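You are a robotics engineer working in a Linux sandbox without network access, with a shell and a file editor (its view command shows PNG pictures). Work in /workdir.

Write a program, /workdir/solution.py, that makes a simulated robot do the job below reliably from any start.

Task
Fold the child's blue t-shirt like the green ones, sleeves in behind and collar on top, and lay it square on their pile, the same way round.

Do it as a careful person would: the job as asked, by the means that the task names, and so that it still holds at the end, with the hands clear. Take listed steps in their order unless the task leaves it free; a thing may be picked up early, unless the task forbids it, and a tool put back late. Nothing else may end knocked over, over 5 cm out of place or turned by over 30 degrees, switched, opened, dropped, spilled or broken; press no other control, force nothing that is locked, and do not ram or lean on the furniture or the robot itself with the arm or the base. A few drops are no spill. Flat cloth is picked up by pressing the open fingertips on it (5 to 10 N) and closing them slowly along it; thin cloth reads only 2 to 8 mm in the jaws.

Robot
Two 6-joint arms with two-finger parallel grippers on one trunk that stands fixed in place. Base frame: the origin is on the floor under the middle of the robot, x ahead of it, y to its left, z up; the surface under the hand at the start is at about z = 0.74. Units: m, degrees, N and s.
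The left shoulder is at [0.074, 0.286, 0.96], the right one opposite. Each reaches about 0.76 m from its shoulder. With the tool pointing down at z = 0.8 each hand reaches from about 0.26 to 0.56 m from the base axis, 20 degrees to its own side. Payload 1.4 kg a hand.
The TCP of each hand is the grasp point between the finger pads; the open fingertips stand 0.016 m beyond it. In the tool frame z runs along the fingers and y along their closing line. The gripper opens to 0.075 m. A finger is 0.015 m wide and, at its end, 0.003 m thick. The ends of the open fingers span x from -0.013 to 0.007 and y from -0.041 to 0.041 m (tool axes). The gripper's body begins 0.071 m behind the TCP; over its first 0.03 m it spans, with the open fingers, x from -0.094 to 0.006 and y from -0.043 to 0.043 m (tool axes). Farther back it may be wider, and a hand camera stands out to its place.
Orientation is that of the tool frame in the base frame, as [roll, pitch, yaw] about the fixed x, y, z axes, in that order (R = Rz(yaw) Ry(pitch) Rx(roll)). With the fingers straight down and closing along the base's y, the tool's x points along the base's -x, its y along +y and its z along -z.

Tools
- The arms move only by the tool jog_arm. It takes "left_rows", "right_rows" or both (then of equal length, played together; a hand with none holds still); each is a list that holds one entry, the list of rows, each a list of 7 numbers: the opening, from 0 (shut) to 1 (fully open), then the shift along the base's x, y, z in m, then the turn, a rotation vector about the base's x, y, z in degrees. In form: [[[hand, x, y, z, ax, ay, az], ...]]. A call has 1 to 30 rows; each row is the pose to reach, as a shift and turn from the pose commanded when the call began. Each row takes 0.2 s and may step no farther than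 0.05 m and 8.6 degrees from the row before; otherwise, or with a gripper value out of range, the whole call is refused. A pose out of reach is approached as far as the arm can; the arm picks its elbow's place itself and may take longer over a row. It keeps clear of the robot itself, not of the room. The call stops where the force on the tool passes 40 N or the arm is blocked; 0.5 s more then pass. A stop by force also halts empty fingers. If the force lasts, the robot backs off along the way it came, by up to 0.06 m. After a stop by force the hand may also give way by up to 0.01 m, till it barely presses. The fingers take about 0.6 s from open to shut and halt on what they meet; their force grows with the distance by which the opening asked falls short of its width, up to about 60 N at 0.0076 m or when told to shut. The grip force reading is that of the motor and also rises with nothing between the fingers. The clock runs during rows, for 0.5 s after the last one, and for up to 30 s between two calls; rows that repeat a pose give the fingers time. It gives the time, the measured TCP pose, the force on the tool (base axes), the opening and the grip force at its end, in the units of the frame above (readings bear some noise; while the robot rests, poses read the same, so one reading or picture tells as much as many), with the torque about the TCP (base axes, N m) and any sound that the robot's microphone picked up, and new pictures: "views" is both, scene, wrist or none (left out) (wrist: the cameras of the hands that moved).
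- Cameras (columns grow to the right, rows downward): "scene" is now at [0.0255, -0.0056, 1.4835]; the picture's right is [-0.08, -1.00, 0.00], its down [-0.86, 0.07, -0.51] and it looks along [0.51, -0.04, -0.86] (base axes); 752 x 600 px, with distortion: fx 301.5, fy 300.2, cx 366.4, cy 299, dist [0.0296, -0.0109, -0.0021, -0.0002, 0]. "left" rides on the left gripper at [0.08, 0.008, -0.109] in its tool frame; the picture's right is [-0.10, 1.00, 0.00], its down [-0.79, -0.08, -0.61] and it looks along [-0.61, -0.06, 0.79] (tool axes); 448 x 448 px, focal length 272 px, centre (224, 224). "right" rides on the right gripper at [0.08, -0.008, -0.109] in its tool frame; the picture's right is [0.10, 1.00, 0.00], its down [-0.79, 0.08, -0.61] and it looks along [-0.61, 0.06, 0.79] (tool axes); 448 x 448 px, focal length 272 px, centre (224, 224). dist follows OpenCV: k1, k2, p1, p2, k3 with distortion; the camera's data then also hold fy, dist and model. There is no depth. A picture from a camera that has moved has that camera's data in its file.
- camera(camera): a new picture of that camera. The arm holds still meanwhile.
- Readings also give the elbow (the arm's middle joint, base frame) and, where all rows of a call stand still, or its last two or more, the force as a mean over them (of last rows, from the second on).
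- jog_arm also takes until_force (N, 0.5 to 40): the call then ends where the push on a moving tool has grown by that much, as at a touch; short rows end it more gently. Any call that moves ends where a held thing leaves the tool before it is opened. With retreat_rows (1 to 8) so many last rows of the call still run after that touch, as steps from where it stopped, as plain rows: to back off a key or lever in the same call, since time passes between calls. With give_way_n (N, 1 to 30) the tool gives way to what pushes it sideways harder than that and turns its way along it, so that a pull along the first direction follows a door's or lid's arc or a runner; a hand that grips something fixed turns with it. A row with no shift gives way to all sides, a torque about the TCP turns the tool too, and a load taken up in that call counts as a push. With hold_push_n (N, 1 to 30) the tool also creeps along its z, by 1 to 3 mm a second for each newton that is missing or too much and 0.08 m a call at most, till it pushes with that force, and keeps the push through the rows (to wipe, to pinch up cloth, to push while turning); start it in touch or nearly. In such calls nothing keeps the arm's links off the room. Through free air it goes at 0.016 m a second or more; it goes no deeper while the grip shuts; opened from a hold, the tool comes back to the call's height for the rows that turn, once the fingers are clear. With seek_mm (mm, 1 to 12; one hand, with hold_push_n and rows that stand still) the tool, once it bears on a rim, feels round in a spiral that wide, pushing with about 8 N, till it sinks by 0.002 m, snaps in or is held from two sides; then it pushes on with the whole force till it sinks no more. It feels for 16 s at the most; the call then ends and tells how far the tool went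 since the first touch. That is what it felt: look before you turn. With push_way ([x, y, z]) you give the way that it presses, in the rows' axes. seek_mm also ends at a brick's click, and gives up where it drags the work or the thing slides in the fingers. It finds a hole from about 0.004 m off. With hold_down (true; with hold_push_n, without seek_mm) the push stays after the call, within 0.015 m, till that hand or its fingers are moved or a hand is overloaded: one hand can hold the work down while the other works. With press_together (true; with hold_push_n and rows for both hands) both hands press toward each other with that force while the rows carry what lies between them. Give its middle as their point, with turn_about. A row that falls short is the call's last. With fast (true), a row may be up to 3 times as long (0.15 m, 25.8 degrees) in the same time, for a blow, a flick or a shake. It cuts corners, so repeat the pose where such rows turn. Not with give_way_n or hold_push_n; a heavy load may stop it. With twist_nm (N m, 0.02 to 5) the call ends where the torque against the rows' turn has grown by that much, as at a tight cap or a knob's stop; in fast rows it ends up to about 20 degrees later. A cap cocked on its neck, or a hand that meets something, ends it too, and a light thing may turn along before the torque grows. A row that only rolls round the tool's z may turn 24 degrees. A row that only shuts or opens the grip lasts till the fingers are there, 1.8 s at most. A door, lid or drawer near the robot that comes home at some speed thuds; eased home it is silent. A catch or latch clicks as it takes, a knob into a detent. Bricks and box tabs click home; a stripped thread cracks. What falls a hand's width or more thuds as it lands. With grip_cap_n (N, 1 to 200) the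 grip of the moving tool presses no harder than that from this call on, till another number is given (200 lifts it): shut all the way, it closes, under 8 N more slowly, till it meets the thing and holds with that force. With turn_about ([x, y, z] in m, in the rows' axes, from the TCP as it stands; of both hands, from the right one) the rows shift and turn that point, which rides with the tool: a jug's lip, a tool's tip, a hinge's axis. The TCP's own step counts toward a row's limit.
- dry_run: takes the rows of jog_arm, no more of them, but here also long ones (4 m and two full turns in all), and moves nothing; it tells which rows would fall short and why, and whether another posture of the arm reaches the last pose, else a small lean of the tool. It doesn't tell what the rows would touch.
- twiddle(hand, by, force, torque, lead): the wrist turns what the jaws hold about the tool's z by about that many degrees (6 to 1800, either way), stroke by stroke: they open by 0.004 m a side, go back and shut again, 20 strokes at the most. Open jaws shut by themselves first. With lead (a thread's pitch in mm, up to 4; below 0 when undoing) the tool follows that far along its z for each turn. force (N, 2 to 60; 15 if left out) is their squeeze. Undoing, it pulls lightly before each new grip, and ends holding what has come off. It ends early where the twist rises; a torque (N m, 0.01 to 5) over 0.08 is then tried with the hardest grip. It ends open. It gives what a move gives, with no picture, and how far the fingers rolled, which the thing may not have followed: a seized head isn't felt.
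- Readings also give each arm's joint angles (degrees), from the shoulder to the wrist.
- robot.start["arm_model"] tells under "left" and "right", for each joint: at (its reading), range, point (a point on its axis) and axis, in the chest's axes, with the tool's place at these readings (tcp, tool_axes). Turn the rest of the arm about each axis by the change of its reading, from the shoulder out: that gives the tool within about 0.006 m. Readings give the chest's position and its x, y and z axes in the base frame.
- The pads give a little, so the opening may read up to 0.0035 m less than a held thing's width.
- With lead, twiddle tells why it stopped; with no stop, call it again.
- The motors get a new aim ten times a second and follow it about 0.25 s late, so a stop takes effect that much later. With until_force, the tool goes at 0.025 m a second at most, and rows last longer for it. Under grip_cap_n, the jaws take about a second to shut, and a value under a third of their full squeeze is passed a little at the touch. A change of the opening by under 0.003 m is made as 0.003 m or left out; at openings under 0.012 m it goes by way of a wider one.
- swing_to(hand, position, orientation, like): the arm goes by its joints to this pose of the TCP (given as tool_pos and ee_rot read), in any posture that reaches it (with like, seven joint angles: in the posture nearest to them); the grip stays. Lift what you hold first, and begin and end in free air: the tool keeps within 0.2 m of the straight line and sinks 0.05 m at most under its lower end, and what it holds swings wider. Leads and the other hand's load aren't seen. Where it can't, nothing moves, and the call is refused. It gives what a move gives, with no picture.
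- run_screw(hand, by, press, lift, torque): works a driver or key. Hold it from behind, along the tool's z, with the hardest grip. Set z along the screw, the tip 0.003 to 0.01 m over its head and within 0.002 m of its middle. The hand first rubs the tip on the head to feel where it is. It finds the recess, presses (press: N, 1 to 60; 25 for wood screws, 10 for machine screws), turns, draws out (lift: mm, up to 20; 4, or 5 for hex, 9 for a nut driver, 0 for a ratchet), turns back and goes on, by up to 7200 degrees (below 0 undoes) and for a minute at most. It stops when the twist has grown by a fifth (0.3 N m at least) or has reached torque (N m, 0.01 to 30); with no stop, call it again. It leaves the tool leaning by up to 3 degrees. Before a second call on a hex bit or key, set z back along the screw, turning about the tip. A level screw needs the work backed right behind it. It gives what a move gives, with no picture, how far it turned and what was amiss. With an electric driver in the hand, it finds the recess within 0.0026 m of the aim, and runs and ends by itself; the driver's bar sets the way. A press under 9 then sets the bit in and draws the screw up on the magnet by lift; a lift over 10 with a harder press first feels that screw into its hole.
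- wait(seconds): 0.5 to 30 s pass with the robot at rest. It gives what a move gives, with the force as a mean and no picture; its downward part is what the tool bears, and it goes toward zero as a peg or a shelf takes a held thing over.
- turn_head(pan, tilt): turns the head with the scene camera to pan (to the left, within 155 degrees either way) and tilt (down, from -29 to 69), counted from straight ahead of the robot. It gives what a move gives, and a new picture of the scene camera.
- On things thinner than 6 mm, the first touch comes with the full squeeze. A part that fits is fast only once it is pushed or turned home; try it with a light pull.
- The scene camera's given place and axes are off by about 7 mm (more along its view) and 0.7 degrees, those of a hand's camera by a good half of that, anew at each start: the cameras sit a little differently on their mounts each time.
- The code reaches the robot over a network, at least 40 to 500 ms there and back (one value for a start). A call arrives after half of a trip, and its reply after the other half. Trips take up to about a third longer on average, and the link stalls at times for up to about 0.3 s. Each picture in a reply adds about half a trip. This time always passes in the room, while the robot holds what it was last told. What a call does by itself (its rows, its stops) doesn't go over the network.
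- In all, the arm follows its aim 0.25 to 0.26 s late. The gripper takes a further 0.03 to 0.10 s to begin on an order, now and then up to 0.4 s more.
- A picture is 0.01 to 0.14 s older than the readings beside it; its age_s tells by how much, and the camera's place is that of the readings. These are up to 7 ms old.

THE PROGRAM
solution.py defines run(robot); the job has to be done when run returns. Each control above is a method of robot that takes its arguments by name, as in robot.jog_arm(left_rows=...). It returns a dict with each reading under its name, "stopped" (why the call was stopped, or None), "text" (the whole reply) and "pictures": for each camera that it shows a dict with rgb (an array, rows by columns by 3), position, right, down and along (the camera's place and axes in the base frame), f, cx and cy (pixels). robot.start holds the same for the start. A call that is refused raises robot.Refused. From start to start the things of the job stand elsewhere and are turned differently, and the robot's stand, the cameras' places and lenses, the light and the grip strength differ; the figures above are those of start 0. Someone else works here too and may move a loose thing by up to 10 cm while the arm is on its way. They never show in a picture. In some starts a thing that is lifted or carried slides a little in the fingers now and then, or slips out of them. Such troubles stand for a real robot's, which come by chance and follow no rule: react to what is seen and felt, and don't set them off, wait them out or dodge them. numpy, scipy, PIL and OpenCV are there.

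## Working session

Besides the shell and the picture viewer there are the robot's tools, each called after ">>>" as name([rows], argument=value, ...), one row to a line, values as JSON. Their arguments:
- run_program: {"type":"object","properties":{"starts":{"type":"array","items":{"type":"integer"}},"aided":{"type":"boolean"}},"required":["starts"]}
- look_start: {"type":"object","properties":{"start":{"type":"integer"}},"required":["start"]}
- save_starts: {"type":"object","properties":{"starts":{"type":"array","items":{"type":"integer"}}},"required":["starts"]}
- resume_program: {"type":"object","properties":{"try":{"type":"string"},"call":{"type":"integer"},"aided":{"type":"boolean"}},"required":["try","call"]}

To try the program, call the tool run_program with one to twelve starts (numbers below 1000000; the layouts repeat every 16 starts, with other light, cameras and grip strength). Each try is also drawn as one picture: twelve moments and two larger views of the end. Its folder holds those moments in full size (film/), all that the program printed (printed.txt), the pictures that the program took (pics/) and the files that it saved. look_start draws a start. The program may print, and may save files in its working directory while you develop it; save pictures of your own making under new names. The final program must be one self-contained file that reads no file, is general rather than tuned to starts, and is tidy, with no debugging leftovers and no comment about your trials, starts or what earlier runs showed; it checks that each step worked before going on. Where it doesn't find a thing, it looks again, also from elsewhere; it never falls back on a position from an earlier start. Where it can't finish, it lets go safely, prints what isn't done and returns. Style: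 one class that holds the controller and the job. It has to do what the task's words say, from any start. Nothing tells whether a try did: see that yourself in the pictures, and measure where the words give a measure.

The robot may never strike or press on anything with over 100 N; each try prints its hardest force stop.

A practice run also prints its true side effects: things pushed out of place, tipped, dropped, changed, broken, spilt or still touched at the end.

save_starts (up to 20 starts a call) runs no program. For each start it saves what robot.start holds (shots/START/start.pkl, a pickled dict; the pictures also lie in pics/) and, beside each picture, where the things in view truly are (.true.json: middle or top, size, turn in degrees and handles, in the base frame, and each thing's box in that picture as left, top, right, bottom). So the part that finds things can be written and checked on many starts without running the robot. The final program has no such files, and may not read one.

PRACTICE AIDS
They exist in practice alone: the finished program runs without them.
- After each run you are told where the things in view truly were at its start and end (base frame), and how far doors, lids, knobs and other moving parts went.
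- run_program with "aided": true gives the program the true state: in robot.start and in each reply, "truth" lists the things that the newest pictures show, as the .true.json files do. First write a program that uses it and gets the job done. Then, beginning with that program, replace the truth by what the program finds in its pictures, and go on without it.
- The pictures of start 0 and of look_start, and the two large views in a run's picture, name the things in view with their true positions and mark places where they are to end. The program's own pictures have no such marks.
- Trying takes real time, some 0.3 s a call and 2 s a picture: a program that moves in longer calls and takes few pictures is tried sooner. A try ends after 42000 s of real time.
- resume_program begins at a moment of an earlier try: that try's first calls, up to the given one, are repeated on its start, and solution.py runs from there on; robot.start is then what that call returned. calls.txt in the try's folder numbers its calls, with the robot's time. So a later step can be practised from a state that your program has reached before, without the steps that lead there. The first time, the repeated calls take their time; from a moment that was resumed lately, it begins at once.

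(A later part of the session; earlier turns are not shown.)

View /workdir/tmp/r.png

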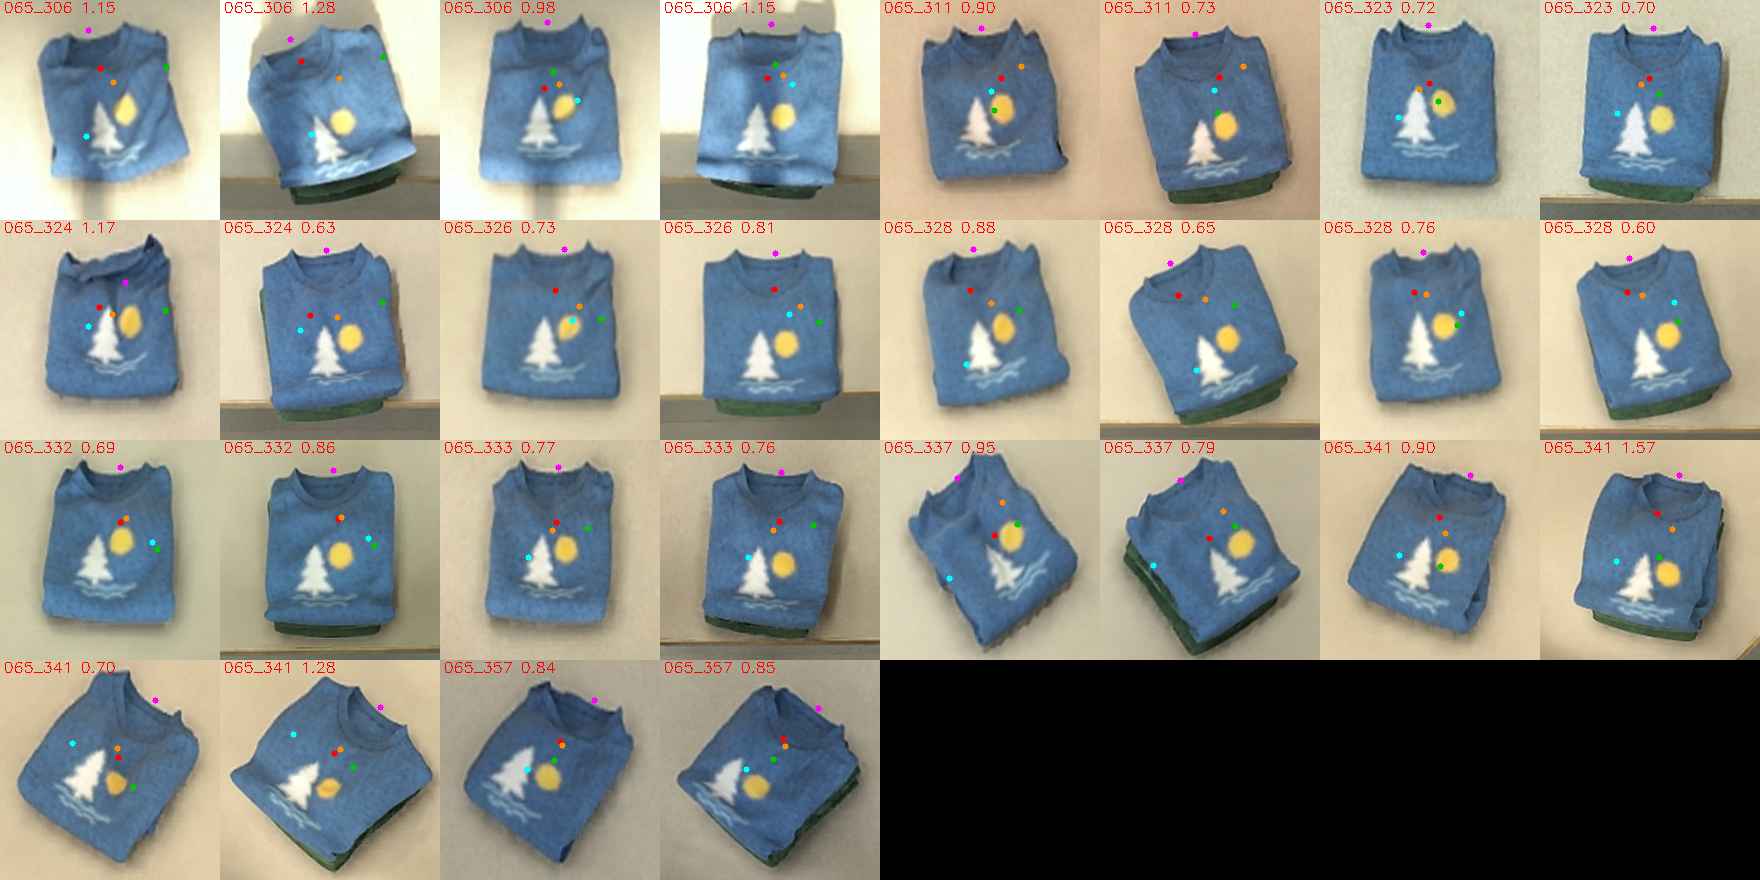

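```bash
cd /workdir; wc -l src/*.py; cat src/a_head.py src/b_arms.py
```

```text
  141 src/a_head.py
  266 src/b_arms.py
  248 src/c_sight.py
  153 src/d_fit.py
  186 src/e_spread.py
  162 src/f_fold.py
  279 src/g_pile.py
   88 src/h_job.py
    4 src/z_run.py
 1527 total
"""Folds the blue t-shirt and lays it on the pile of green ones."""
import itertools
import math
import re
from collections import namedtuple

import cv2
import numpy as np
from scipy.ndimage import map_coordinates
from scipy.optimize import least_squares
from scipy.spatial.transform import Rotation

HANDS = ("left", "right")
SIDE = {"left": 1, "right": -1}
OTHER = {"left": "right", "right": "left"}
ARM_BASE = {"left": np.array([0.06, 0.3]), "right": np.array([0.06, -0.3])}
PLATE = np.array([0.15, 0.41, 0.885])
TABLE = 0.74
PILE_TOP = TABLE + 0.042
UP = np.array([0.0, 0.0, 1.0])
FINGERTIP = np.array([-0.003, 0.0, 0.016])
WRIST = np.array([-0.044, 0.0, -0.1663])
JAW = 0.075
# How far from its base an arm pinches well.
REACH = 0.66
# Balls (tool frame, radius) that cover fingers, gripper body, wrist and hand camera.
HAND_BALLS = np.array([
    [-0.004, 0, 0.004, 0.018], [-0.02, 0, -0.04, 0.04], [-0.044, 0, -0.085, 0.06],
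    [-0.044, 0, -0.13, 0.035], [-0.044, 0, -0.166, 0.04], [0.085, 0, -0.112, 0.022],
    [0.04, 0, -0.12, 0.012]])
BODY_CORNERS = np.array([[x, y, -0.071] for x in (-0.094, 0.006) for y in (-0.043, 0.043)])

# The shirt lying flat, as (toward the hem, across). One half: neck point, sleeve top, sleeve bottom, armpit, hem corner.
HALF_PATTERN = np.array([[-0.21, 0.05], [-0.122, 0.236], [-0.038, 0.197], [-0.045, 0.152], [0.213, 0.15]])
PATTERN = np.r_[HALF_PATTERN, HALF_PATTERN[::-1] * [1, -1], [[-0.195, 0]]]
NECK, SLEEVE, CUFF, ARMPIT, HEM = ([k, 9 - k] for k in range(5))
FOLD_COST = 0.12
HANG = 1.19
# Length and width of a folded shirt, and how far from the middle the sides are folded to give that width.
FOLDED = np.array([0.229, 0.189])
SLEEVE_FOLD = 0.091
HEM_FOLD = 0.092
# How far toward the collar a sleeve's end is laid, and how far beyond the hem the shoulders.
SLEEVE_UP = 0.02
OVERLAP = 0.052
# The colour that a picture as a whole is balanced to.
WARM_GREY = np.float32([1.03, 1.0, 0.9])
VIEWS = [(0, 58), (-25, 62), (25, 62), (0, 45)]
# Postures of the left hand, like those of the work, that are shown to the camera: x, y, heading and lean.
POSTURES = [(0.48, 0.45, 10, 0), (0.66, 0.4, -10, 45), (0.66, 0.28, -30, 45), (0.66, 0.25, -60, 50), (0.5, 0.08, -90, 30),
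            (0.3, 0.04, -90, 65), (0.48, 0.1, -70, 0), (0.34, 0.24, -10, 0), (0.3, 0.34, -10, 15), (0.54, 0.28, 90, 30)]
# Hangs to spread the shirt in one attempt, the flaw accepted in each attempt, and seconds after which the last begins.
TURNS = 18
ALLOWED_FLAWS = (0.95, 0.95, 1.0, 1.0, 1.2, np.inf, np.inf)
PATIENCE = 2400

# The middle of a folded shirt and the bearing of its collar.
Place = namedtuple("Place", "centre heading")
# The places along which the pile is pushed, the edge that is pushed, where along it, and how the hand is held.
Push = namedtuple("Push", "places face aside style")
# The hand's heading against the push, its lean, and a cost.
Style = namedtuple("Style", "facing lean cost")
PUSH_STYLES = (Style(180, -10, 0.3), Style(0, 37, 0.9))
# The greatest slant of a push at which the fingertips don't slip along the pile's edge.
SLANT = 5


def norm(v):
    return np.linalg.norm(v, axis=-1)


def unit(degrees):
    return np.array([math.cos(math.radians(degrees)), math.sin(math.radians(degrees))])


def axes(heading):
    """Columns along and across the heading."""
    return np.c_[unit(heading), unit(heading + 90)]


def bearing(v):
    return math.degrees(math.atan2(v[1], v[0]))


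def wrap(degrees, period=360):
    return (degrees + period / 2) % period - period / 2


def at(p, z):
    return np.array([p[0], p[1], z])


def turn(axis, degrees):
    return cv2.Rodrigues(np.multiply(axis, math.radians(degrees)))[0]


def tool(heading=0.0, lean=0.0):
    """Fingers down, leant toward the heading and closing across it."""
    return turn(UP, heading) @ turn([0, 1, 0], -lean) @ np.diag([-1.0, 1, -1])


def project(cam, points):
    d = np.asarray(points, float) - cam["position"]
    z = np.maximum(d @ np.array(cam["along"]), 1e-3)
    x, y = d @ np.array(cam["right"]) / z, d @ np.array(cam["down"]) / z
    if "dist" in cam:
        k1, k2, p1, p2, k3 = cam["dist"]
        r2 = np.minimum(x * x + y * y, 4)
        g = 1 + k1 * r2 + k2 * r2 ** 2 + k3 * r2 ** 3
        x, y = (x * g + 2 * p1 * x * y + p2 * (r2 + 2 * x * x),
                y * g + p1 * (r2 + 2 * y * y) + 2 * p2 * x * y)
    return np.stack([cam["cx"] + cam["f"] * x, cam["cy"] + cam.get("fy", cam["f"]) * y], -1)


def on_plane(cam, pixels, z):
    lens = np.array([[cam["f"], 0, cam["cx"]], [0, cam.get("fy", cam["f"]), cam["cy"]], [0, 0, 1.0]])
    xy = cv2.undistortPoints(np.asarray(pixels, float).reshape(-1, 1, 2), lens,
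                             np.array(cam.get("dist", np.zeros(5)), float)).reshape(-1, 2)
    ray = xy[:, :1] * cam["right"] + xy[:, 1:] * cam["down"] + cam["along"]
    length = (z - cam["position"][2]) / np.minimum(ray[:, 2], -0.05)
    return (cam["position"] + ray * length[:, None])[:, :2]


class ShirtFolder:
    """Controller and job."""

    def __init__(self, robot):
        self.robot = robot
        self.reading = robot.start
        self.opening = {hand: 1.0 for hand in HANDS}
        self.joint_error = {hand: np.zeros(6) for hand in HANDS}
        self.camera_error = np.zeros(6)
        self.aim = {hand: self.pose(hand) for hand in HANDS}
        self.cam = self.cast = None
        self.table = self.pile = self.home = self.cargo = None
        self.origin = self.front = None
        self.heading = 0.0
        self.released = {hand: np.zeros(2) for hand in HANDS}
        self.missed, self.jammed = [], []
        self.random = np.random.default_rng(0)

    # ---------------------------------------------------------------- arm model

    @staticmethod
    def azimuth(hand, p):
        return bearing(np.asarray(p)[:2] - ARM_BASE[hand])

    @staticmethod
    def joints(hand, tip, frame):
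        """The six joint angles for a fingertip pose, and how far the arm is stretched."""
        x, y, z = (tip + frame @ (WRIST - FINGERTIP) - at(ARM_BASE[hand], 0.96)).tolist()
        swing = math.atan2(y, x)
        c, s = math.cos(swing), math.sin(swing)
        out, across, up = (np.array([[c, s, 0], [-s, c, 0], [0, 0, 1]]) @ frame).tolist()
        yaw, pitch = math.asin(max(-1, min(1, across[2]))), math.atan2(out[2], -up[2])
        c, s = math.cos(pitch), math.sin(pitch)
        roll = math.atan2(c * out[1] + s * up[1], -c * out[0] - s * up[0])
        r, h = math.hypot(x, y) - 0.02 - 0.074 * s, z + 0.074 * c
        stretch, upper, fore = math.hypot(r, h), 0.264, 0.2522
        d, line = max(0.05, min(stretch, upper + fore - 1e-6)), math.atan2(r, h)
        shoulder = line - math.acos((upper ** 2 + d * d - fore ** 2) / (2 * upper * d))
        elbow = line + math.acos((fore ** 2 + d * d - upper ** 2) / (2 * fore * d)) + 0.2402 - shoulder
        return np.degrees([swing, shoulder, elbow, math.pi - pitch - shoulder - elbow, yaw, roll]), stretch

    def converted(self, hand, pose, way):
        """A pose as the motors read it turned into the true one (way 1), or the reverse (way -1)."""
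        q = self.joints(hand, *pose[:2])[0] + way * self.joint_error[hand]
        slopes, lengths = np.radians([90, q[1], q[1] + q[2], q[1:4].sum()]) - [0, 0, 0.2402, 0], [0.02, 0.264, 0.2522, 0.074]
        frame = tool(q[0], 180 - q[1:4].sum()) @ turn([1, 0, 0], -q[4]) @ turn(UP, q[5])
        wrist = at(ARM_BASE[hand] + np.sin(slopes) @ lengths * unit(q[0]), 0.96 + np.cos(slopes) @ lengths)
        return wrist + frame @ (FINGERTIP - WRIST), frame, *pose[2:]

    def slack(self, hand, tip, frame):
        """About how many degrees a pose lies inside the arm's limits."""
        q, stretch = self.joints(hand, tip, frame)
        q, longest = q - self.joint_error[hand], 0.512 - 0.0007 * max(self.joint_error[hand][2], 0)
        return min((longest - stretch) * 500, 140 - abs(q[0]), 118 - q[1], q[1] + 88, 170 - q[2],
                   88 - abs(q[3]), 80 - abs(q[4]), 118 - abs(q[5]))

    def leant(self, hand, tip, frame, margin=4, heading=None):
        """The frame, leant (outward, or toward a heading) no more than it takes to reach the tip."""
        axis = at(unit((self.azimuth(hand, tip) if heading is None else heading) - 90), 0)
        best, most = frame, -np.inf
        for lean in sorted(range(-60, 111, 2), key=lambda a: abs(a - 0.1)):
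            candidate = turn(axis, lean) @ frame
            slack = self.slack(hand, tip, candidate)
            if slack >= margin:
                return candidate
            if slack > most:
                best, most = candidate, slack
        return best

    def balls(self, hand, tip, frame):
        """Balls that cover the hand and the arm."""
        q, _ = self.joints(hand, tip, frame)
        out = at(unit(q[0]), 0)

        def link(degrees):
            return out * np.sin(np.radians(degrees)) + UP * np.cos(np.radians(degrees))

        shoulder = at(ARM_BASE[hand], 0.96) + 0.02 * out
        elbow = shoulder + 0.264 * link(q[1])
        crook = elbow + 0.06 * link(q[1] + q[2] - 90)
        wrist = crook + 0.245 * link(q[1] + q[2])
        centres = tip + (HAND_BALLS[:, :3] - FINGERTIP) @ frame.T
        arm = [(centres[4] + 0.045 * link(q[1:4].sum() - 90), 0.04), (wrist, 0.048), (elbow, 0.05),
               ((elbow + shoulder) / 2, 0.04)] + [(wrist + (crook - wrist) * k / 4, 0.04) for k in (1, 2, 3, 4)]
        return np.r_[np.c_[centres, HAND_BALLS[:, 3]], [[*centre, radius] for centre, radius in arm]]

    def clearance(self, poses):
        """The least room between the arms, the robot's mounting plate and the table."""
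        left, right = (self.balls(hand, at(tip, max(tip[2], TABLE)), frame)
                       for hand, (tip, frame, *_) in {**self.aim, **poses}.items())
        both = np.r_[left[1:9], right[1:9]]
        arms = (norm(left[:, None, :3] - right[None, :, :3]) - left[:, None, 3] - right[None, :, 3]).min()
        plate = norm(np.maximum(np.abs(both[:, :3] - (PLATE[2] - 0.015) * UP) - at(PLATE, 0.015), 0)) - both[:, 3]
        rear = np.r_[left[4:9], right[4:9]]
        return min(arms - 0.02, plate.min(), (rear[:, 2] - rear[:, 3]).min() - TABLE)

    @staticmethod
    def nudged(tip, frame):
        """A tip in the air, shifted a little where the hand would graze the table or the mounting plate."""
        centres, radii = tip + (HAND_BALLS[2:, :3] - FINGERTIP) @ frame.T, HAND_BALLS[2:, 3]
        apart = norm(np.maximum(np.abs(centres[:, 1:] - [0, PLATE[2] - 0.015]) - [PLATE[1], 0.015], 0))
        ahead = (PLATE[0] + np.sqrt(np.abs(radii ** 2 - apart ** 2)) - centres[:, 0])[apart < radii].max(initial=0)
        up = TABLE - (centres[2:, 2] - radii[2:]).min()
        return tip + np.clip([ahead, 0, up], 0, 0.02) * (tip[2] > TABLE + 0.005)

    # ---------------------------------------------------------------- moving

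    def pose(self, hand):
        """Where the fingertips truly are, and the tool's frame."""
        frame = Rotation.from_euler("xyz", self.reading[hand + "_ee_rot"], degrees=True).as_matrix()
        return self.converted(hand, (self.reading[hand + "_tool_pos"] + frame @ FINGERTIP, frame), 1)

    def tip(self, hand):
        return self.pose(hand)[0]

    def holds(self, hand):
        return self.opening[hand] == 0 and 0.0008 < self.reading[hand + "_gripper_width"] < 0.025

    def between(self, hand, a, b, share):
        """A pose on the way from a to b; big turns go round the way that the wrist can."""
        change = Rotation.from_matrix(b[1] @ a[1].T).as_rotvec(degrees=True)
        if norm(change) > 90:
            ends = [self.joints(hand, *pose[:2])[0][5] for pose in (a, b)]
            middle = self.joints(hand, (a[0] + b[0]) / 2, turn(change, 0.5) @ a[1])[0][5]
            if abs(middle - np.mean(ends)) > 100:
                change *= 1 - 360 / norm(change)
        return a[0] + (b[0] - a[0]) * share, turn(change, share) @ a[1], b[2]

    def rows(self, ways, step=0.044):
        """Cuts ways, lists of (tip, frame[, opening[, rows]]) for each hand, into reachable rows."""
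        def count(a, b, shift, degrees):
            change = np.degrees(Rotation.from_matrix(b[1] @ a[1].T).magnitude())
            return math.ceil(max(norm(b[0] - a[0] - (b[1] - a[1]) @ FINGERTIP) / shift, change / degrees, 1))

        def split(a, b):
            if all(count(self.converted(hand, a[hand], -1), self.converted(hand, b[hand], -1), 0.0495, 8.5) == 1
                   for hand in ways):
                return [b]
            middle = {hand: self.between(hand, a[hand], b[hand], 0.5) for hand in ways}
            return split(a, middle) + split(middle, b)

        rows = [{hand: (*self.aim[hand], self.opening[hand]) for hand in ways}]
        for stage in zip(*ways.values()):
            start, goal, least = rows[-1], {}, 1
            for hand, (tip, frame, *more) in zip(ways, stage):
                opening = more[0] if more and more[0] is not None else start[hand][2]
                goal[hand] = (np.asarray(tip, float), self.leant(hand, tip, frame, 2), opening)
                least = max([least] + more[1:])
            n = max([least] + [count(start[hand], goal[hand], step, 8) for hand in ways])
            for k in range(1, n + 1):
                row = {}
                for hand in ways:
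                    tip, frame, opening = self.between(hand, start[hand], goal[hand], k / n)
                    frame = self.leant(hand, tip, frame, 1)
                    row[hand] = (self.nudged(tip, frame), frame, opening)
                rows += split(rows[-1], row)
        return rows[1:]

    def orders(self, rows):
        """The rows as the robot takes them."""
        orders = {}
        for hand in rows[0]:
            (tip0, frame0), table, last = self.converted(hand, self.aim[hand], -1), [], np.zeros(3)
            for tip, frame, opening in (self.converted(hand, row[hand], -1) for row in rows):
                change = Rotation.from_matrix(frame @ frame0.T).as_rotvec(degrees=True)
                last = change * (1 - 360 / norm(change)) if norm(change - last) > 180 else change
                table.append([float(opening), *(tip - tip0 - (frame - frame0) @ FINGERTIP).tolist(), *last.tolist()])
            orders[hand + "_rows"] = [table]
        return orders

    def move(self, ways, step=0.044, **options):
        """Plays the ways, less than half a turn in each call; tells whether the arms got through them."""
        rows = self.rows(ways, step)
        while rows:
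            batch = list(itertools.takewhile(
                lambda row: all(np.trace(row[hand][1] @ self.aim[hand][1].T) > -0.9 for hand in row), rows[:30]))
            orders, rows = self.orders(batch), rows[len(batch):]
            for hand, (tip, frame, opening) in batch[-1].items():
                self.aim[hand], self.opening[hand] = (tip, frame), opening
            self.reading = self.robot.jog_arm(**orders, **options)
            short = re.search(r"out of reach.*?row (\d+)", self.reading["text"])
            if self.reading["stopped"] or short and int(short[1]) < len(batch):
                for hand in ways:
                    self.aim[hand] = self.pose(hand)
                    if (width := self.reading[hand + "_gripper_width"]) > 0.012:
                        self.opening[hand] = min(1.0, width / JAW)
                return False
        return True

    @staticmethod
    def rest_pose(hand):
        return np.array([0.2, 0.55 * SIDE[hand], 0.98]), tool(60 * SIDE[hand], 10)

    def way_to_rest(self, hand, tip, frame):
        high = max(tip[2] + 0.01, 0.87)
        middle, turned, _ = self.between(hand, (at(tip, high), frame, 0), (*self.rest_pose(hand), 0), 0.5)
        middle[0] = max(middle[0], 0.32)
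        return [(at(tip, high), frame), (middle, turned), self.rest_pose(hand)]

    def rest(self, *hands):
        """Takes the hands up and out of the scene camera's view, one by one if they are in each other's way."""
        for group in [hands] + [[hand] for hand in hands] * 2:
            group = [hand for hand in group if norm(self.aim[hand][0] - self.rest_pose(hand)[0]) > 0.03]
            if group:
                self.move({hand: self.way_to_rest(hand, *self.aim[hand]) for hand in group})
        for hand in hands:
            if norm(self.tip(hand) - self.aim[hand][0]) > 0.006:
                self.aim[hand] = self.pose(hand)

    def fits(self, rows):
        """Whether the rows are in reach and keep the arms off the table, the mounting plate and each other."""
        return all(self.clearance(row) > -0.01 and min(self.slack(hand, *row[hand][:2]) for hand in row) > -1
                   for row in rows)

    def is_free(self, ways):
        """Whether the ways fit, and the robot agrees that it can follow them."""
        rows = self.rows(ways)
        if not self.fits(rows):
            return False
        stride = math.ceil(len(rows) / 29)
        sample = rows[stride - 1:-1:stride] + rows[-1:]
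        try:
            return "fall short" not in self.robot.dry_run(**self.orders(sample))["text"]
        except self.robot.Refused:
            return False

    def grips(self, hand, p, heading, strictness):
        """Poses that pinch at p with level fingertips, with their costs, best first.

        The jaws should close across the heading; the strictness tells how much it matters which way round the hand is.
        """
        tip, found = at(p, TABLE), []
        for way, lean in itertools.product(self.azimuth(hand, p) + np.arange(-110, 111, 10), (0, 24)):
            frame = self.leant(hand, tip + 0.02 * UP, tool(way, lean), 5, way)
            camera = tip + frame @ (HAND_BALLS[5, :3] - FINGERTIP)
            if self.slack(hand, tip, frame) > 2 and camera[2] - HAND_BALLS[5, 3] > TABLE + 0.003:
                cost = abs(wrap(way - heading, 180)) + strictness * abs(way - heading) + 40 * (1 + frame[2, 2])
                found.append((cost, (tip, frame)))
        return sorted(found, key=lambda grip: grip[0])

    def way_to(self, hand, tip, frame, opening):
        near, turned, _ = self.between(hand, (*self.aim[hand], opening), (tip, frame, opening), 0.8)
        middle, halfway, _ = self.between(hand, (*self.aim[hand], opening), (tip, frame, opening), 0.45)
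        high = max(0.89, tip[2] + 0.1)
        return [(np.maximum(middle, [0.32, -1, high]), halfway, opening),
                (np.maximum(near, [min(0.28, tip[0]), -1, high]), turned),
                (tip + 0.07 * UP, frame), (tip + 0.02 * UP, frame)]

    def pressed(self, hand, tip, push):
        """Where to aim so that the soft arm presses on the tip's place with about that force."""
        depth = push * norm(tip[:2] - ARM_BASE[hand]) / 170
        return tip - at(unit(self.azimuth(hand, tip)), 0) * (0.65 * depth + 0.004) + UP * (0.003 - depth)

    def can_pinch(self, poses, then):
        """Whether the hands can pinch at the poses and go on along their ways."""
        return self.is_free({hand: self.way_to(hand, tip, frame, 0.5) + [(self.pressed(hand, tip, 5), frame, None, 3)]
                             + then[hand] for hand, (tip, frame) in poses.items()})

    def pinch(self, poses, opening=0.5, push=5.0):
        """Presses the open fingertips on the cloth and shuts them slowly along it; tells whether all hands hold."""
        ways = {hand: self.way_to(hand, tip, frame, opening) for hand, (tip, frame) in poses.items()}
        if (not self.move(ways) or any(norm(self.tip(hand) - self.aim[hand][0]) > 0.02 for hand in poses)
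                or self.has_moved(self.blue)):
            return False
        for hand, (tip, frame) in poses.items():
            widths = [opening] * 2 + [opening * max(k, 0) / 6 for k in range(6, -2, -1)]
            ways[hand] = [(self.pressed(hand, tip, 0), frame, None, 3), (self.pressed(hand, tip, push / 2), frame)] + [
                (self.pressed(hand, tip, push) + 0.0025 * UP * (k % 2), frame, width) for k, width in enumerate(widths)]
        return self.move(ways) and all(map(self.holds, poses))

    def carry(self, ways, step=0.044):
        """Moves what the hands hold; tells whether they got through with it."""
        return self.move(ways, step) and all(map(self.holds, ways))

    def let_go(self, sweeps, opening=0.22):
        """Opens a little, strokes the cloth's edge flat along each hand's sweep and goes to rest."""
        ways = {}
        for hand, sweep in sweeps.items():
            tip, frame = self.aim[hand]
            end = tip + at(sweep, 0.002)
            ways[hand] = [(tip, frame, opening, 2), (end, frame, None, 2)] + self.way_to_rest(hand, end, frame)
            self.released[hand] = tip[:2]
        self.move(ways)
        self.rest(*sweeps)
```

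```bash
cd /workdir; cat src/c_sight.py src/d_fit.py
```

```text
    # ---------------------------------------------------------------- seeing

    @staticmethod
    def corrected(cam, error):
        """The camera shifted and turned by the error, which is given in its own axes."""
        frame = np.array([cam["right"], cam["down"], cam["along"]])
        right, down, along = Rotation.from_rotvec(error[3:]).as_matrix() @ frame
        return dict(cam, position=cam["position"] + error[:3] @ frame, right=right, down=down, along=along)

    def balanced(self, cam):
        """The picture without the colour cast that the first one showed; glare stays white."""
        rgb = cam["rgb"].astype(np.float32)
        if self.cast is None:
            self.cast = np.median((rgb + 1) / (rgb[..., 1:2] + 1), axis=(0, 1)) / WARM_GREY
        return dict(cam, rgb=np.minimum(rgb / self.cast, 255 / self.cast.max()).round().astype(np.uint8))

    def look(self):
        return self.balanced(self.corrected(self.robot.camera(camera="scene")["pictures"]["scene"], self.camera_error))

    @staticmethod
    def channels(cam):
        return np.moveaxis(cv2.GaussianBlur(cam["rgb"].astype(np.float32), (0, 0), 0.7), 2, 0)

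    def blue(self, cam):
        r, g, b = self.channels(cam)
        return (b - r > np.minimum(0.12 * (b + r) + 3, 24)) & (b > g)

    def green(self, cam):
        r, g, b = self.channels(cam)
        mask = (g - r > 0.07 * (g + r) + 2) & (g - b > 0.07 * (g + b) + 2)
        return cv2.morphologyEx(mask.astype(np.uint8), cv2.MORPH_OPEN, np.ones((3, 3), np.uint8)) > 0

    @staticmethod
    def behind_plate(cam, points):
        """Which places on the table the robot's mounting plate hides."""
        eye = np.asarray(cam["position"])
        crossing = eye[:2] + (points - eye[:2]) * (eye[2] - PLATE[2]) / (eye[2] - TABLE)
        return (np.abs(crossing) < PLATE[:2] + 0.015).all(axis=-1)

    @staticmethod
    def contour(mask):
        """The border of the largest patch in pixels, or None."""
        found, _ = cv2.findContours(mask.astype(np.uint8), cv2.RETR_EXTERNAL, cv2.CHAIN_APPROX_NONE)
        largest = max(found, key=cv2.contourArea, default=None)
        return largest[:, 0] if largest is not None and cv2.contourArea(largest) > 300 else None

    def outline(self, cam, z=TABLE + 0.005):
        border = self.contour(self.blue(cam))
        return None if border is None else on_plane(cam, border, z)

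    @staticmethod
    def grid(centre, heading, size, cell):
        along, across = np.meshgrid(*(np.arange(s / 2, -s / 2, -cell) for s in size), indexing="ij")
        return centre + along[..., None] * unit(heading) + across[..., None] * unit(heading + 90)

    def top_view(self, cam, centre, heading, size, z, cell=0.002):
        """The picture as seen from above, with the heading up; size is (length, width)."""
        ground = self.grid(centre, heading, size, cell)
        pixels = project(cam, np.dstack([ground, np.full(ground.shape[:2], z)])).astype(np.float32)
        return cv2.remap(np.ascontiguousarray(cam["rgb"]), pixels[..., 0], pixels[..., 1],
                         cv2.INTER_CUBIC).astype(np.float32)

    @staticmethod
    def rectangle(points):
        """Centre, heading of the long side, length and width of the rectangle that most points lie on."""
        centre, size, heading = cv2.minAreaRect(points.astype(np.float32))

        def misfit(x):
            local = np.abs((points - x[:2]) @ axes(x[2]))
            return (local - x[3:] / 2).max(axis=1)

        x = least_squares(misfit, [*centre, heading, *size], loss="cauchy", f_scale=0.003,
                          x_scale=[0.01, 0.01, 3, 0.01, 0.01]).x
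        if x[3] < x[4]:
            x[2:] = x[2] + 90, x[4], x[3]
        return x[:2], wrap(x[2], 180), x[3], x[4]

    @staticmethod
    def extent(points, heading):
        """Centre, length and width of the box round the points, with half a pixel added on every side."""
        low, high = (points @ axes(heading)).min(axis=0), (points @ axes(heading)).max(axis=0)
        return axes(heading) @ (low + high) / 2, *(high - low + 0.004)

    def find_table(self, cam, inside):
        """The table's near edge as (inward heading, distance from the origin), sought on this side of a point inside.

        Unlike a shadow's border, it shows as a thin line of a warmer colour and as a sharp step in brightness.
        Where no edge shows, the mounting plate hides it.
        """
        cell, hidden = 0.004, PLATE[0] + 0.05
        lines = [(0.035, 0.0, hidden)]
        for heading in np.arange(-70, 70.1, 0.5):
            window = inside - unit(heading) * 0.26, heading, (0.4, 0.8)
            red, _, blue = np.log(self.top_view(cam, *window, TABLE, cell) + 10).transpose(2, 0, 1)
            warmth, step, ground = red - blue, red[:-2] - red[2:], self.grid(*window, cell)[3:-3]
            rim = np.clip(warmth[3:-3] - np.maximum(warmth[:-6], warmth[6:]), -0.15, 0.15)
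            sharp = np.clip(step[2:-2] - np.abs(step[:-4]) - np.abs(step[4:]), 0, 0.2)
            seen = ~self.behind_plate(cam, ground)
            strengths = ((rim + 0.3 * sharp) * seen).sum(axis=1) / np.maximum(seen.sum(axis=1), 120)
            lines += [(strength, heading, distance) for strength, distance in zip(strengths, ground[:, 0] @ unit(heading))
                      if distance > hidden]
        return max(lines)[1:]

    def find_pile(self, cam, expected=None):
        """The place of the green shirts, or None: a box that covers all the green and none of the bare table."""
        green = self.green(cam)
        patches, _ = cv2.findContours(green.astype(np.uint8), cv2.RETR_EXTERNAL, cv2.CHAIN_APPROX_NONE)
        patches = [patch[:, 0] for patch in patches
                   if len(patch) > (20 if expected else 100) and norm(on_plane(cam, patch, TABLE)).max() < 1.1]
        if not patches:
            return None
        seen = np.concatenate(patches)
        seen = seen[np.linspace(0, len(seen) - 1, 120).astype(int)]
        cloth = cv2.morphologyEx((green | self.blue(cam)).astype(np.uint8), cv2.MORPH_CLOSE, np.ones((5, 5), np.uint8))
        plate = project(cam, PLATE * [[1, 1, 1], [1, -1, 1], [0, -1, 1], [0, 1, 1]])
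        cv2.fillPoly(cloth, [plate.astype(np.int32)], 1)
        bare = cv2.distanceTransform(1 - cloth, cv2.DIST_L2, 5)
        ring = self.resample(np.array([[1, 1], [1, -1], [-1, -1], [-1, 1]]) * FOLDED / 2, 60)

        def misfit(x):
            rim = x[:2] + (ring - [0.006, 0]) @ axes(x[2]).T
            pixels = project(cam, [at(p, z) for z in (TABLE + 0.016, PILE_TOP - 0.008) for p in rim])
            hull = cv2.convexHull(pixels.astype(np.float32))
            return np.r_[[max(0, -cv2.pointPolygonTest(hull, pixel, True)) for pixel in seen.tolist()],
                         map_coordinates(bare, pixels.T[::-1], order=1, mode="nearest")]

        def slope(x):
            return np.transpose([(misfit(x + d) - misfit(x - d)) / (2 * d.sum()) for d in np.diag([0.001, 0.001, 0.3])])

        def fit(centre, heading):
            return least_squares(misfit, [*centre, heading], slope, loss="soft_l1", f_scale=1.5, x_scale=[0.01, 0.01, 3])

        centre, _, heading = cv2.minAreaRect(on_plane(cam, seen, TABLE + 0.03).astype(np.float32))
        if expected and self.is_loaded(cam, expected):
            stayed, moved = fit(*expected), fit(centre, expected.heading + wrap(heading - expected.heading, 90))
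            x = stayed.x if stayed.cost < moved.cost + 30 else moved.x
            return Place(x[:2], wrap(x[2] + 1.5))
        options = []
        for found, back in itertools.product((fit(centre, heading), fit(centre, heading + 90)), (0, 1)):
            place = Place(found.x[:2] - 0.012 * back * unit(found.x[2]), wrap(found.x[2] + 180 * back + 1.5))
            as_expected = unit(place.heading) @ unit(expected.heading) if expected else 0
            options.append((self.collar(cam, place) - 0.2 * math.log(found.cost + 50) + 0.1 * as_expected, place))
        return max(options, key=lambda option: option[0])[1]

    def collar(self, cam, place):
        """How clearly the dark arc of a collar shows where a pile at that place would have it."""
        view = self.top_view(cam, place.centre + 0.07 * unit(place.heading), place.heading, (0.09, 0.13), PILE_TOP - 0.01)
        arc = cv2.ellipse(np.zeros((16, 41), np.float32), (20, -14), (28, 22), 0, 0, 180, -1, 7)
        on_cloth = cv2.matchTemplate(np.float32(self.green({"rgb": view})), np.ones_like(arc), cv2.TM_CCORR) / arc.size
        match = cv2.matchTemplate(np.log(np.maximum(view[..., 1], 1)), arc, cv2.TM_CCOEFF_NORMED)
        return (match * on_cloth).max()

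    def is_loaded(self, cam, place):
        """Whether the blue shirt lies on a pile at that place."""
        return self.blue({"rgb": self.top_view(cam, *place, FOLDED - 0.06, PILE_TOP)}).mean() > 0.2

    def survey(self, z=TABLE + 0.005):
        """Looks with the hands at rest; gives the shirt's outline."""
        self.rest(*HANDS)
        self.cam = self.look()
        return self.outline(self.cam, z)

    def has_moved(self, colour):
        """Whether the colour now shows where it did not at the last survey."""
        before = cv2.dilate(colour(self.cam).astype(np.uint8), np.ones((9, 9), np.uint8))
        return np.count_nonzero(colour(self.look()) & (before == 0)) > 250

    def shows_print(self, cam):
        """Whether there is a light picture within the blue."""
        blue = self.blue(cam)
        border = self.contour(blue)
        if border is None:
            return False
        inner = cv2.erode(cv2.fillPoly(np.zeros(blue.shape, np.uint8), [border], 1), np.ones((5, 5), np.uint8)) > 0
        red = self.channels(cam)[0]
        return np.count_nonzero(inner & ~blue & (red > 1.5 * np.median(red[blue]))) > 40

    @staticmethod
    def pointing(cam, tip, frame):
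        """The fingertips' pixel and the way that they point in the picture."""
        way = project(cam, tip) - project(cam, tip - 0.04 * frame[:, 2])
        return project(cam, tip), way / norm(way)

    def stands_out(self, hand, tip, frame):
        """Whether the camera would see the fingertips well ahead of the rest of the hand."""
        pixel, way = self.pointing(self.cam, tip, frame)
        balls = np.r_[self.balls(hand, tip, frame)[2:], np.c_[tip + (BODY_CORNERS - FINGERTIP) @ frame.T, [0.008] * 4]]
        offsets = (project(self.cam, balls[:, :3]) - pixel) * norm(tip - self.cam["position"]) / self.cam["f"]
        return ((norm(offsets) > balls[:, 3] + 0.09) | (offsets @ way < -balls[:, 3] - 0.004)).all()

    def find_fingertips(self, cam, hand):
        """The shut fingertips' foremost point in the tool frame and its pixel, or None; the last survey is the backdrop."""
        tip, frame = self.pose(hand)
        expected, way = self.pointing(cam, tip, frame)
        grid = np.stack(np.meshgrid(*(c + np.arange(-24, 24.1, 0.25) for c in expected)), -1).astype(np.float32)
        ratio = cam["rgb"].max(axis=2).astype(np.float32) / np.maximum(self.cam["rgb"].max(axis=2), 1)
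        shade = cv2.remap(ratio, grid[..., 0], grid[..., 1], cv2.INTER_LINEAR)
        dark, light = np.percentile(shade, [2, 70])
        mask = (shade < (dark + light) / 2) & (norm(grid - expected) < 24)
        count, labels = cv2.connectedComponents(mask.astype(np.uint8))
        if count < 2 or dark > 0.6 * light:
            return None
        shank = norm(grid - expected + 12 * way) < 12
        pixels = grid[labels == max(range(1, count), key=lambda k: np.count_nonzero(shank & (labels == k)))]
        corner = np.clip((project(cam, tip + 0.006 * frame[:, 0]) - expected) @ way, -1, 1)
        point = np.array([0.001 + 0.004 * corner, -0.002 * SIDE[hand], -0.004])
        return point, pixels[pixels @ way > (pixels @ way).max() - 1.5].mean(axis=0)

    def show_hand(self, hand):
        """Shows the fingertips to the scene camera before a plain backdrop; gives poses, points and pixels."""
        level = self.cam["rgb"].max(axis=2)
        plain = (level > 0.55 * np.median(level)) & ~self.blue(self.cam) & ~self.green(self.cam)
        plain = cv2.erode(plain.astype(np.uint8), np.ones((25, 25), np.uint8))
        shifts, seen = sorted(np.mgrid[-8:9, -8:9].reshape(2, -1).T * 0.025, key=norm), []
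        for x, y, heading, lean in POSTURES:
            for tip in (at(shift + [x, y * SIDE[hand]], 0.85) for shift in shifts):
                if tip[0] < 0.27 or not map_coordinates(plain, project(self.cam, tip)[::-1, None], order=0)[0]:
                    continue
                pose = tip, self.leant(hand, tip, tool(heading * SIDE[hand], lean))
                way = {hand: [(*pose, 0.0), (*pose, 0.0, 2)]}
                if self.slack(hand, *pose) > 3 and self.stands_out(hand, *pose) and self.is_free(way):
                    if self.move(way) and (found := self.find_fingertips(self.look(), hand)):
                        seen.append((self.pose(hand), *found))
                    break
        self.rest(hand)
        return seen

    def calibrate(self):
        """Fits the scene camera's mounting error and the errors of the joints' readings."""
        seen = {hand: self.show_hand(hand) for hand in HANDS}

        def misfit(x):
            self.camera_error, self.joint_error = x[:6], dict(zip(HANDS, x[6:].reshape(2, 6)))
            cam = self.corrected(self.cam, x[:6])
            parts = [x / ([0.007, 0.007, 0.014] + [0.01] * 3 + [3, 3, 5, 8, 4, 4] * 2)]
            for hand in HANDS:
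                for pose, point, pixel in seen[hand]:
                    tip, frame = self.converted(hand, pose, 1)
                    parts.append(project(cam, tip + frame @ point) - pixel)
                for tip in (at(ARM_BASE[hand] + [reach, 0], TABLE) for reach in (0.32, 0.42)):
                    parts.append((self.converted(hand, (tip, tool()), 1)[0] - tip) / [0.008, 0.008, 0.0015])
            return np.concatenate(parts)

        x = np.zeros(18)
        for loss in ("soft_l1", "cauchy"):
            x = least_squares(misfit, x, loss=loss, f_scale=2, x_scale=[0.01] * 6 + [1] * 12).x
        misfit(x)
        self.aim = {hand: self.converted(hand, self.aim[hand], 1) for hand in HANDS}
    # ---------------------------------------------------------------- reading the shirt's outline

    @staticmethod
    def resample(outline, count):
        ring = np.r_[outline, outline[:1]]
        walked = np.r_[0, np.cumsum(norm(np.diff(ring, axis=0)))]
        marks = np.linspace(0, walked[-1], count, endpoint=False)
        return np.c_[np.interp(marks, walked, ring[:, 0]), np.interp(marks, walked, ring[:, 1])]

    @staticmethod
    def distance_field(polygon, cell=0.004, reach=0.6):
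        """A function that tells how far points (complex numbers) lie outside the polygon; negative inside."""
        origin, size = polygon.mean(axis=0) - reach, int(2 * reach / cell)
        corners = np.round((polygon - origin) / cell * 16).astype(np.int32)
        mask = cv2.fillPoly(np.zeros((size, size), np.uint8), [corners], 1, shift=4)
        field = (cv2.distanceTransform(1 - mask, cv2.DIST_L2, 5) - cv2.distanceTransform(mask, cv2.DIST_L2, 5)
                 + mask) * np.float32(cell)
        shift = np.complex64(complex(*(origin - cell / 2)))

        def distance(points):
            index = (points - shift) * np.float32(1 / cell)
            return field[np.clip(index.imag, 0, size - 1).astype(np.int32),
                         np.clip(index.real, 0, size - 1).astype(np.int32)]
        return distance

    def explain(self, outline, folds):
        """Ways in which the pattern, folded so many times, could give the outline: costs and landmarks, best first.

        A guess holds the pattern's place, turn and shrinking, and each fold's direction and offset from the hull.
        """
        middle = outline.mean(axis=0)
        rim = (self.resample(outline - middle, 60) @ [1, 1j]).astype(np.complex64)
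        in_pattern, in_outline = self.distance_field(PATTERN), self.distance_field(outline - middle)
        marks = (PATTERN @ [1, 1j]).astype(np.complex64)
        directions = np.exp(1j * np.radians(np.arange(360)))
        support = (((outline - middle) @ [1, 1j])[:, None] / directions).real.max(axis=0).astype(np.float32)

        def judge(x):
            place, spin = x[:, :1] + 1j * x[:, 1:2], np.exp(1j * x[:, 2:3])
            long, wide = 1 - np.abs(x[:, 3:4]), 1 - np.abs(x[:, 4:5])
            lines = [(np.exp(1j * x[:, k:k + 1]), x[:, k + 1:k + 2] + support[
                np.round(np.degrees(x[:, k:k + 1])).astype(int) % 360]) for k in range(5, 5 + 2 * folds, 2)]

            def outside(points, lines):
                if not lines:
                    local = (points - place) * spin.conj()
                    return in_pattern(local.real / long + 1j * (local.imag / wide))
                normal, offset = lines[-1]
                beyond = (points * normal.conj()).real - offset
                return np.maximum(beyond, np.minimum(outside(points, lines[:-1]),
                                                     outside(points - 2 * beyond * normal, lines[:-1])))

            found = place + spin * (marks.real * long + 1j * (marks.imag * wide))
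            for normal, offset in lines:
                found = found - 2 * np.maximum((found * normal.conj()).real - offset, 0) * normal
            cost = (np.log1p((outside(rim, lines) / 0.008) ** 2).mean(axis=1)
                    + 0.3 * np.log1p((np.maximum(in_outline(found), 0) / 0.01) ** 2).mean(axis=1)
                    + 0.1 * ((x[:, 3] / 0.08) ** 2 + (x[:, 4] / 0.14) ** 2) + FOLD_COST * folds)
            return cost, found

        random = np.random.default_rng(0)
        count = (1500, 6000, 14000, 14000)[folds]
        hull = cv2.convexHull(outline.astype(np.float32))[:, 0] @ [1, 1j]
        sides = np.roll(hull, -1) - hull
        x = np.zeros((count, 5 + 2 * folds), np.float32)
        x[:, :2] = random.normal(0, 0.06 if folds else 0.02, (count, 2))
        x[:, 2] = random.uniform(0, 2 * np.pi, count)
        x[:, 5::2] = random.choice(np.angle(sides / 1j), (count, folds), p=np.abs(sides) / np.abs(sides).sum())
        spread = np.array([0.02, 0.02, 0.12, 0.03, 0.04] + [0.08, 0.005] * folds, np.float32)
        cost = judge(x)[0]
        for keep, rounds, size in ((count // 4, 8, 1.2), (count // 12, 25, 0.8), (200, 60, 0.5), (60, 120, 0.2)):
            best = np.argsort(cost)[:keep]
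            x, cost = x[best], cost[best]
            for _ in range(rounds):
                step = random.standard_normal(x.shape, np.float32) * (random.random(x.shape) < 0.5)
                trial = x + step * spread * np.float32(size)
                new = judge(trial)[0]
                x[new < cost], cost = trial[new < cost], np.minimum(new, cost)
        cost, found = judge(x[np.argsort(cost)])
        return cost, np.dstack([found.real, found.imag]) + middle

    def guesses(self, outline):
        """Weights and landmarks of the likely ways in which the shirt lies, best first."""
        cost, marks = (np.concatenate(part) for part in zip(*(self.explain(outline, folds) for folds in range(4))))
        best = np.argsort(cost)[:80]
        weights = np.exp((cost.min() - cost[best]) / 0.05)
        return weights / weights.sum(), marks[best]

    def corners(self, outline):
        """The outline's outward corners, each with the bearing in which it points."""
        ring = self.resample(outline, int(cv2.arcLength(outline.astype(np.float32), True) / 0.004))
        behind, ahead = np.roll(ring, 7, axis=0), np.roll(ring, -7, axis=0)
        chord, bulge = ahead - behind, ring - (ahead + behind) / 2
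        outward = np.c_[chord[:, 1], -chord[:, 0]] * np.sign(cv2.contourArea(ring.astype(np.float32), True))
        height = (bulge * outward).sum(axis=1) / np.maximum(norm(chord), 1e-6)
        found = []
        for k in np.argsort(-height):
            if height[k] > 0.005 and all(norm(ring[k] - p) > 0.035 for p, _ in found):
                found.append((ring[k], bearing(outward[k])))
        return found

    def holds_to_try(self, outline, afresh, whim):
        """Pairs of corners to hang the shirt from, best first, each with the chance that it is the hem.

        To hang it afresh, the corners that were last let go of are left out. The whim shuffles their order.
        """
        worth = np.zeros((len(PATTERN), len(PATTERN)))
        for first, second, value in ((HEM, NECK + SLEEVE + CUFF, 0.2), (NECK, SLEEVE + CUFF, 0.3),
                                     ([1, 2], [4, 7, 8], 0.5), ([7, 8], [5], 0.5), ([4], [5], 1.0)):
            worth[np.ix_(first, second)] = worth[np.ix_(second, first)] = value
        weights, marks = self.guesses(outline)
        weights = weights * np.clip((cv2.contourArea(outline.astype(np.float32)) - 0.035) / 0.03, 0, 1)
        corners, pairs = self.corners(outline), []
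        there = [np.exp(-(norm(marks - p) / 0.045) ** 2) for p, _ in corners]
        for (a, at_a), (b, at_b) in itertools.combinations(zip(corners, there), 2):
            span = norm(a[0] - b[0])
            both = at_a[:, :, None] * at_b[:, None, :]
            hem = weights @ np.maximum(both[:, 4, 5], both[:, 5, 4])
            value = weights @ (both * worth).max(axis=(1, 2)) + 0.5 * span + self.random.normal(0, whim)
            again = [min(norm(p - q) for q in self.released.values()) < 0.06 for p, _ in (a, b)]
            far = any(min(norm(p - base) for base in ARM_BASE.values()) > REACH + 0.025 for p, _ in (a, b))
            if span > 0.09 and not (afresh and any(again)):
                pairs.append((value - 0.25 * (all(again) and hem < 0.5) - 0.6 * far * hem, hem, (a, b)))
        return [pair[1:] for pair in sorted(pairs, key=lambda pair: -pair[0])]

    def fit_flat(self, outline, whole_sleeves):
        """Neck and heading of the shirt lying flat with its collar near, and its flaw: under 1 if smooth and whole."""
        start = PATTERN - [PATTERN[0, 0], 0]
        edge = np.roll(start, -1, axis=0) - start

        def misfit(x, points):
            along, across = ((points - x[:2]) @ axes(x[2])).T
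            offset = np.c_[along / (1 + x[3]), (across - x[5] * along) / (1 + x[4])][:, None] - start
            share = np.clip((offset * edge).sum(axis=2) / norm(edge) ** 2, 0, 1)
            return np.r_[norm(offset - share[..., None] * edge).min(axis=1), 0.1 * x[3:]]

        def fit(points, centre, heading):
            return least_squares(misfit, [*centre, heading, 0, 0, 0], loss="cauchy", f_scale=0.005,
                                 x_scale=[0.01, 0.01, 3, 0.03, 0.03, 0.05], args=[points])

        rim, middle = self.resample(outline, 400), self.extent(outline, self.heading)[0]
        whole = min((fit(rim[::2], middle + axes(self.heading) @ [-0.21, across], self.heading + twist)
                     for twist in (-10, 10) for across in (-0.02, 0.02)), key=lambda result: result.cost).x
        neck = fit(rim[np.argsort(norm(rim - whole[:2]))[:44]], whole[:2], whole[2]).x[:2]
        heading = bearing(whole[:2] + axes(whole[2]) @ [0.33, 0.33 * whole[5]] - neck)
        body = np.log(self.top_view(self.cam, whole[:2] + 0.21 * unit(heading), heading, (0.3, 0.2), TABLE).sum(axis=2) + 1)
        wrinkles = np.abs(cv2.GaussianBlur(body, (0, 0), 1.5) - cv2.GaussianBlur(body, (0, 0), 6)).mean()
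        stray = np.mean(misfit(whole, rim)[:-3] > 0.012)
        hidden = PATTERN[:, 1].max() - min(((rim - neck) @ unit(heading + 90 * side)).max() for side in (1, -1))
        return neck, heading, max(wrinkles / 0.026, stray / 0.2, -whole[3] / 0.055, -whole[4] / 0.05,
                                  norm(neck - whole[:2]) / 0.025, norm(neck - self.origin) / 0.07,
                                  whole_sleeves * hidden / 0.025)
```

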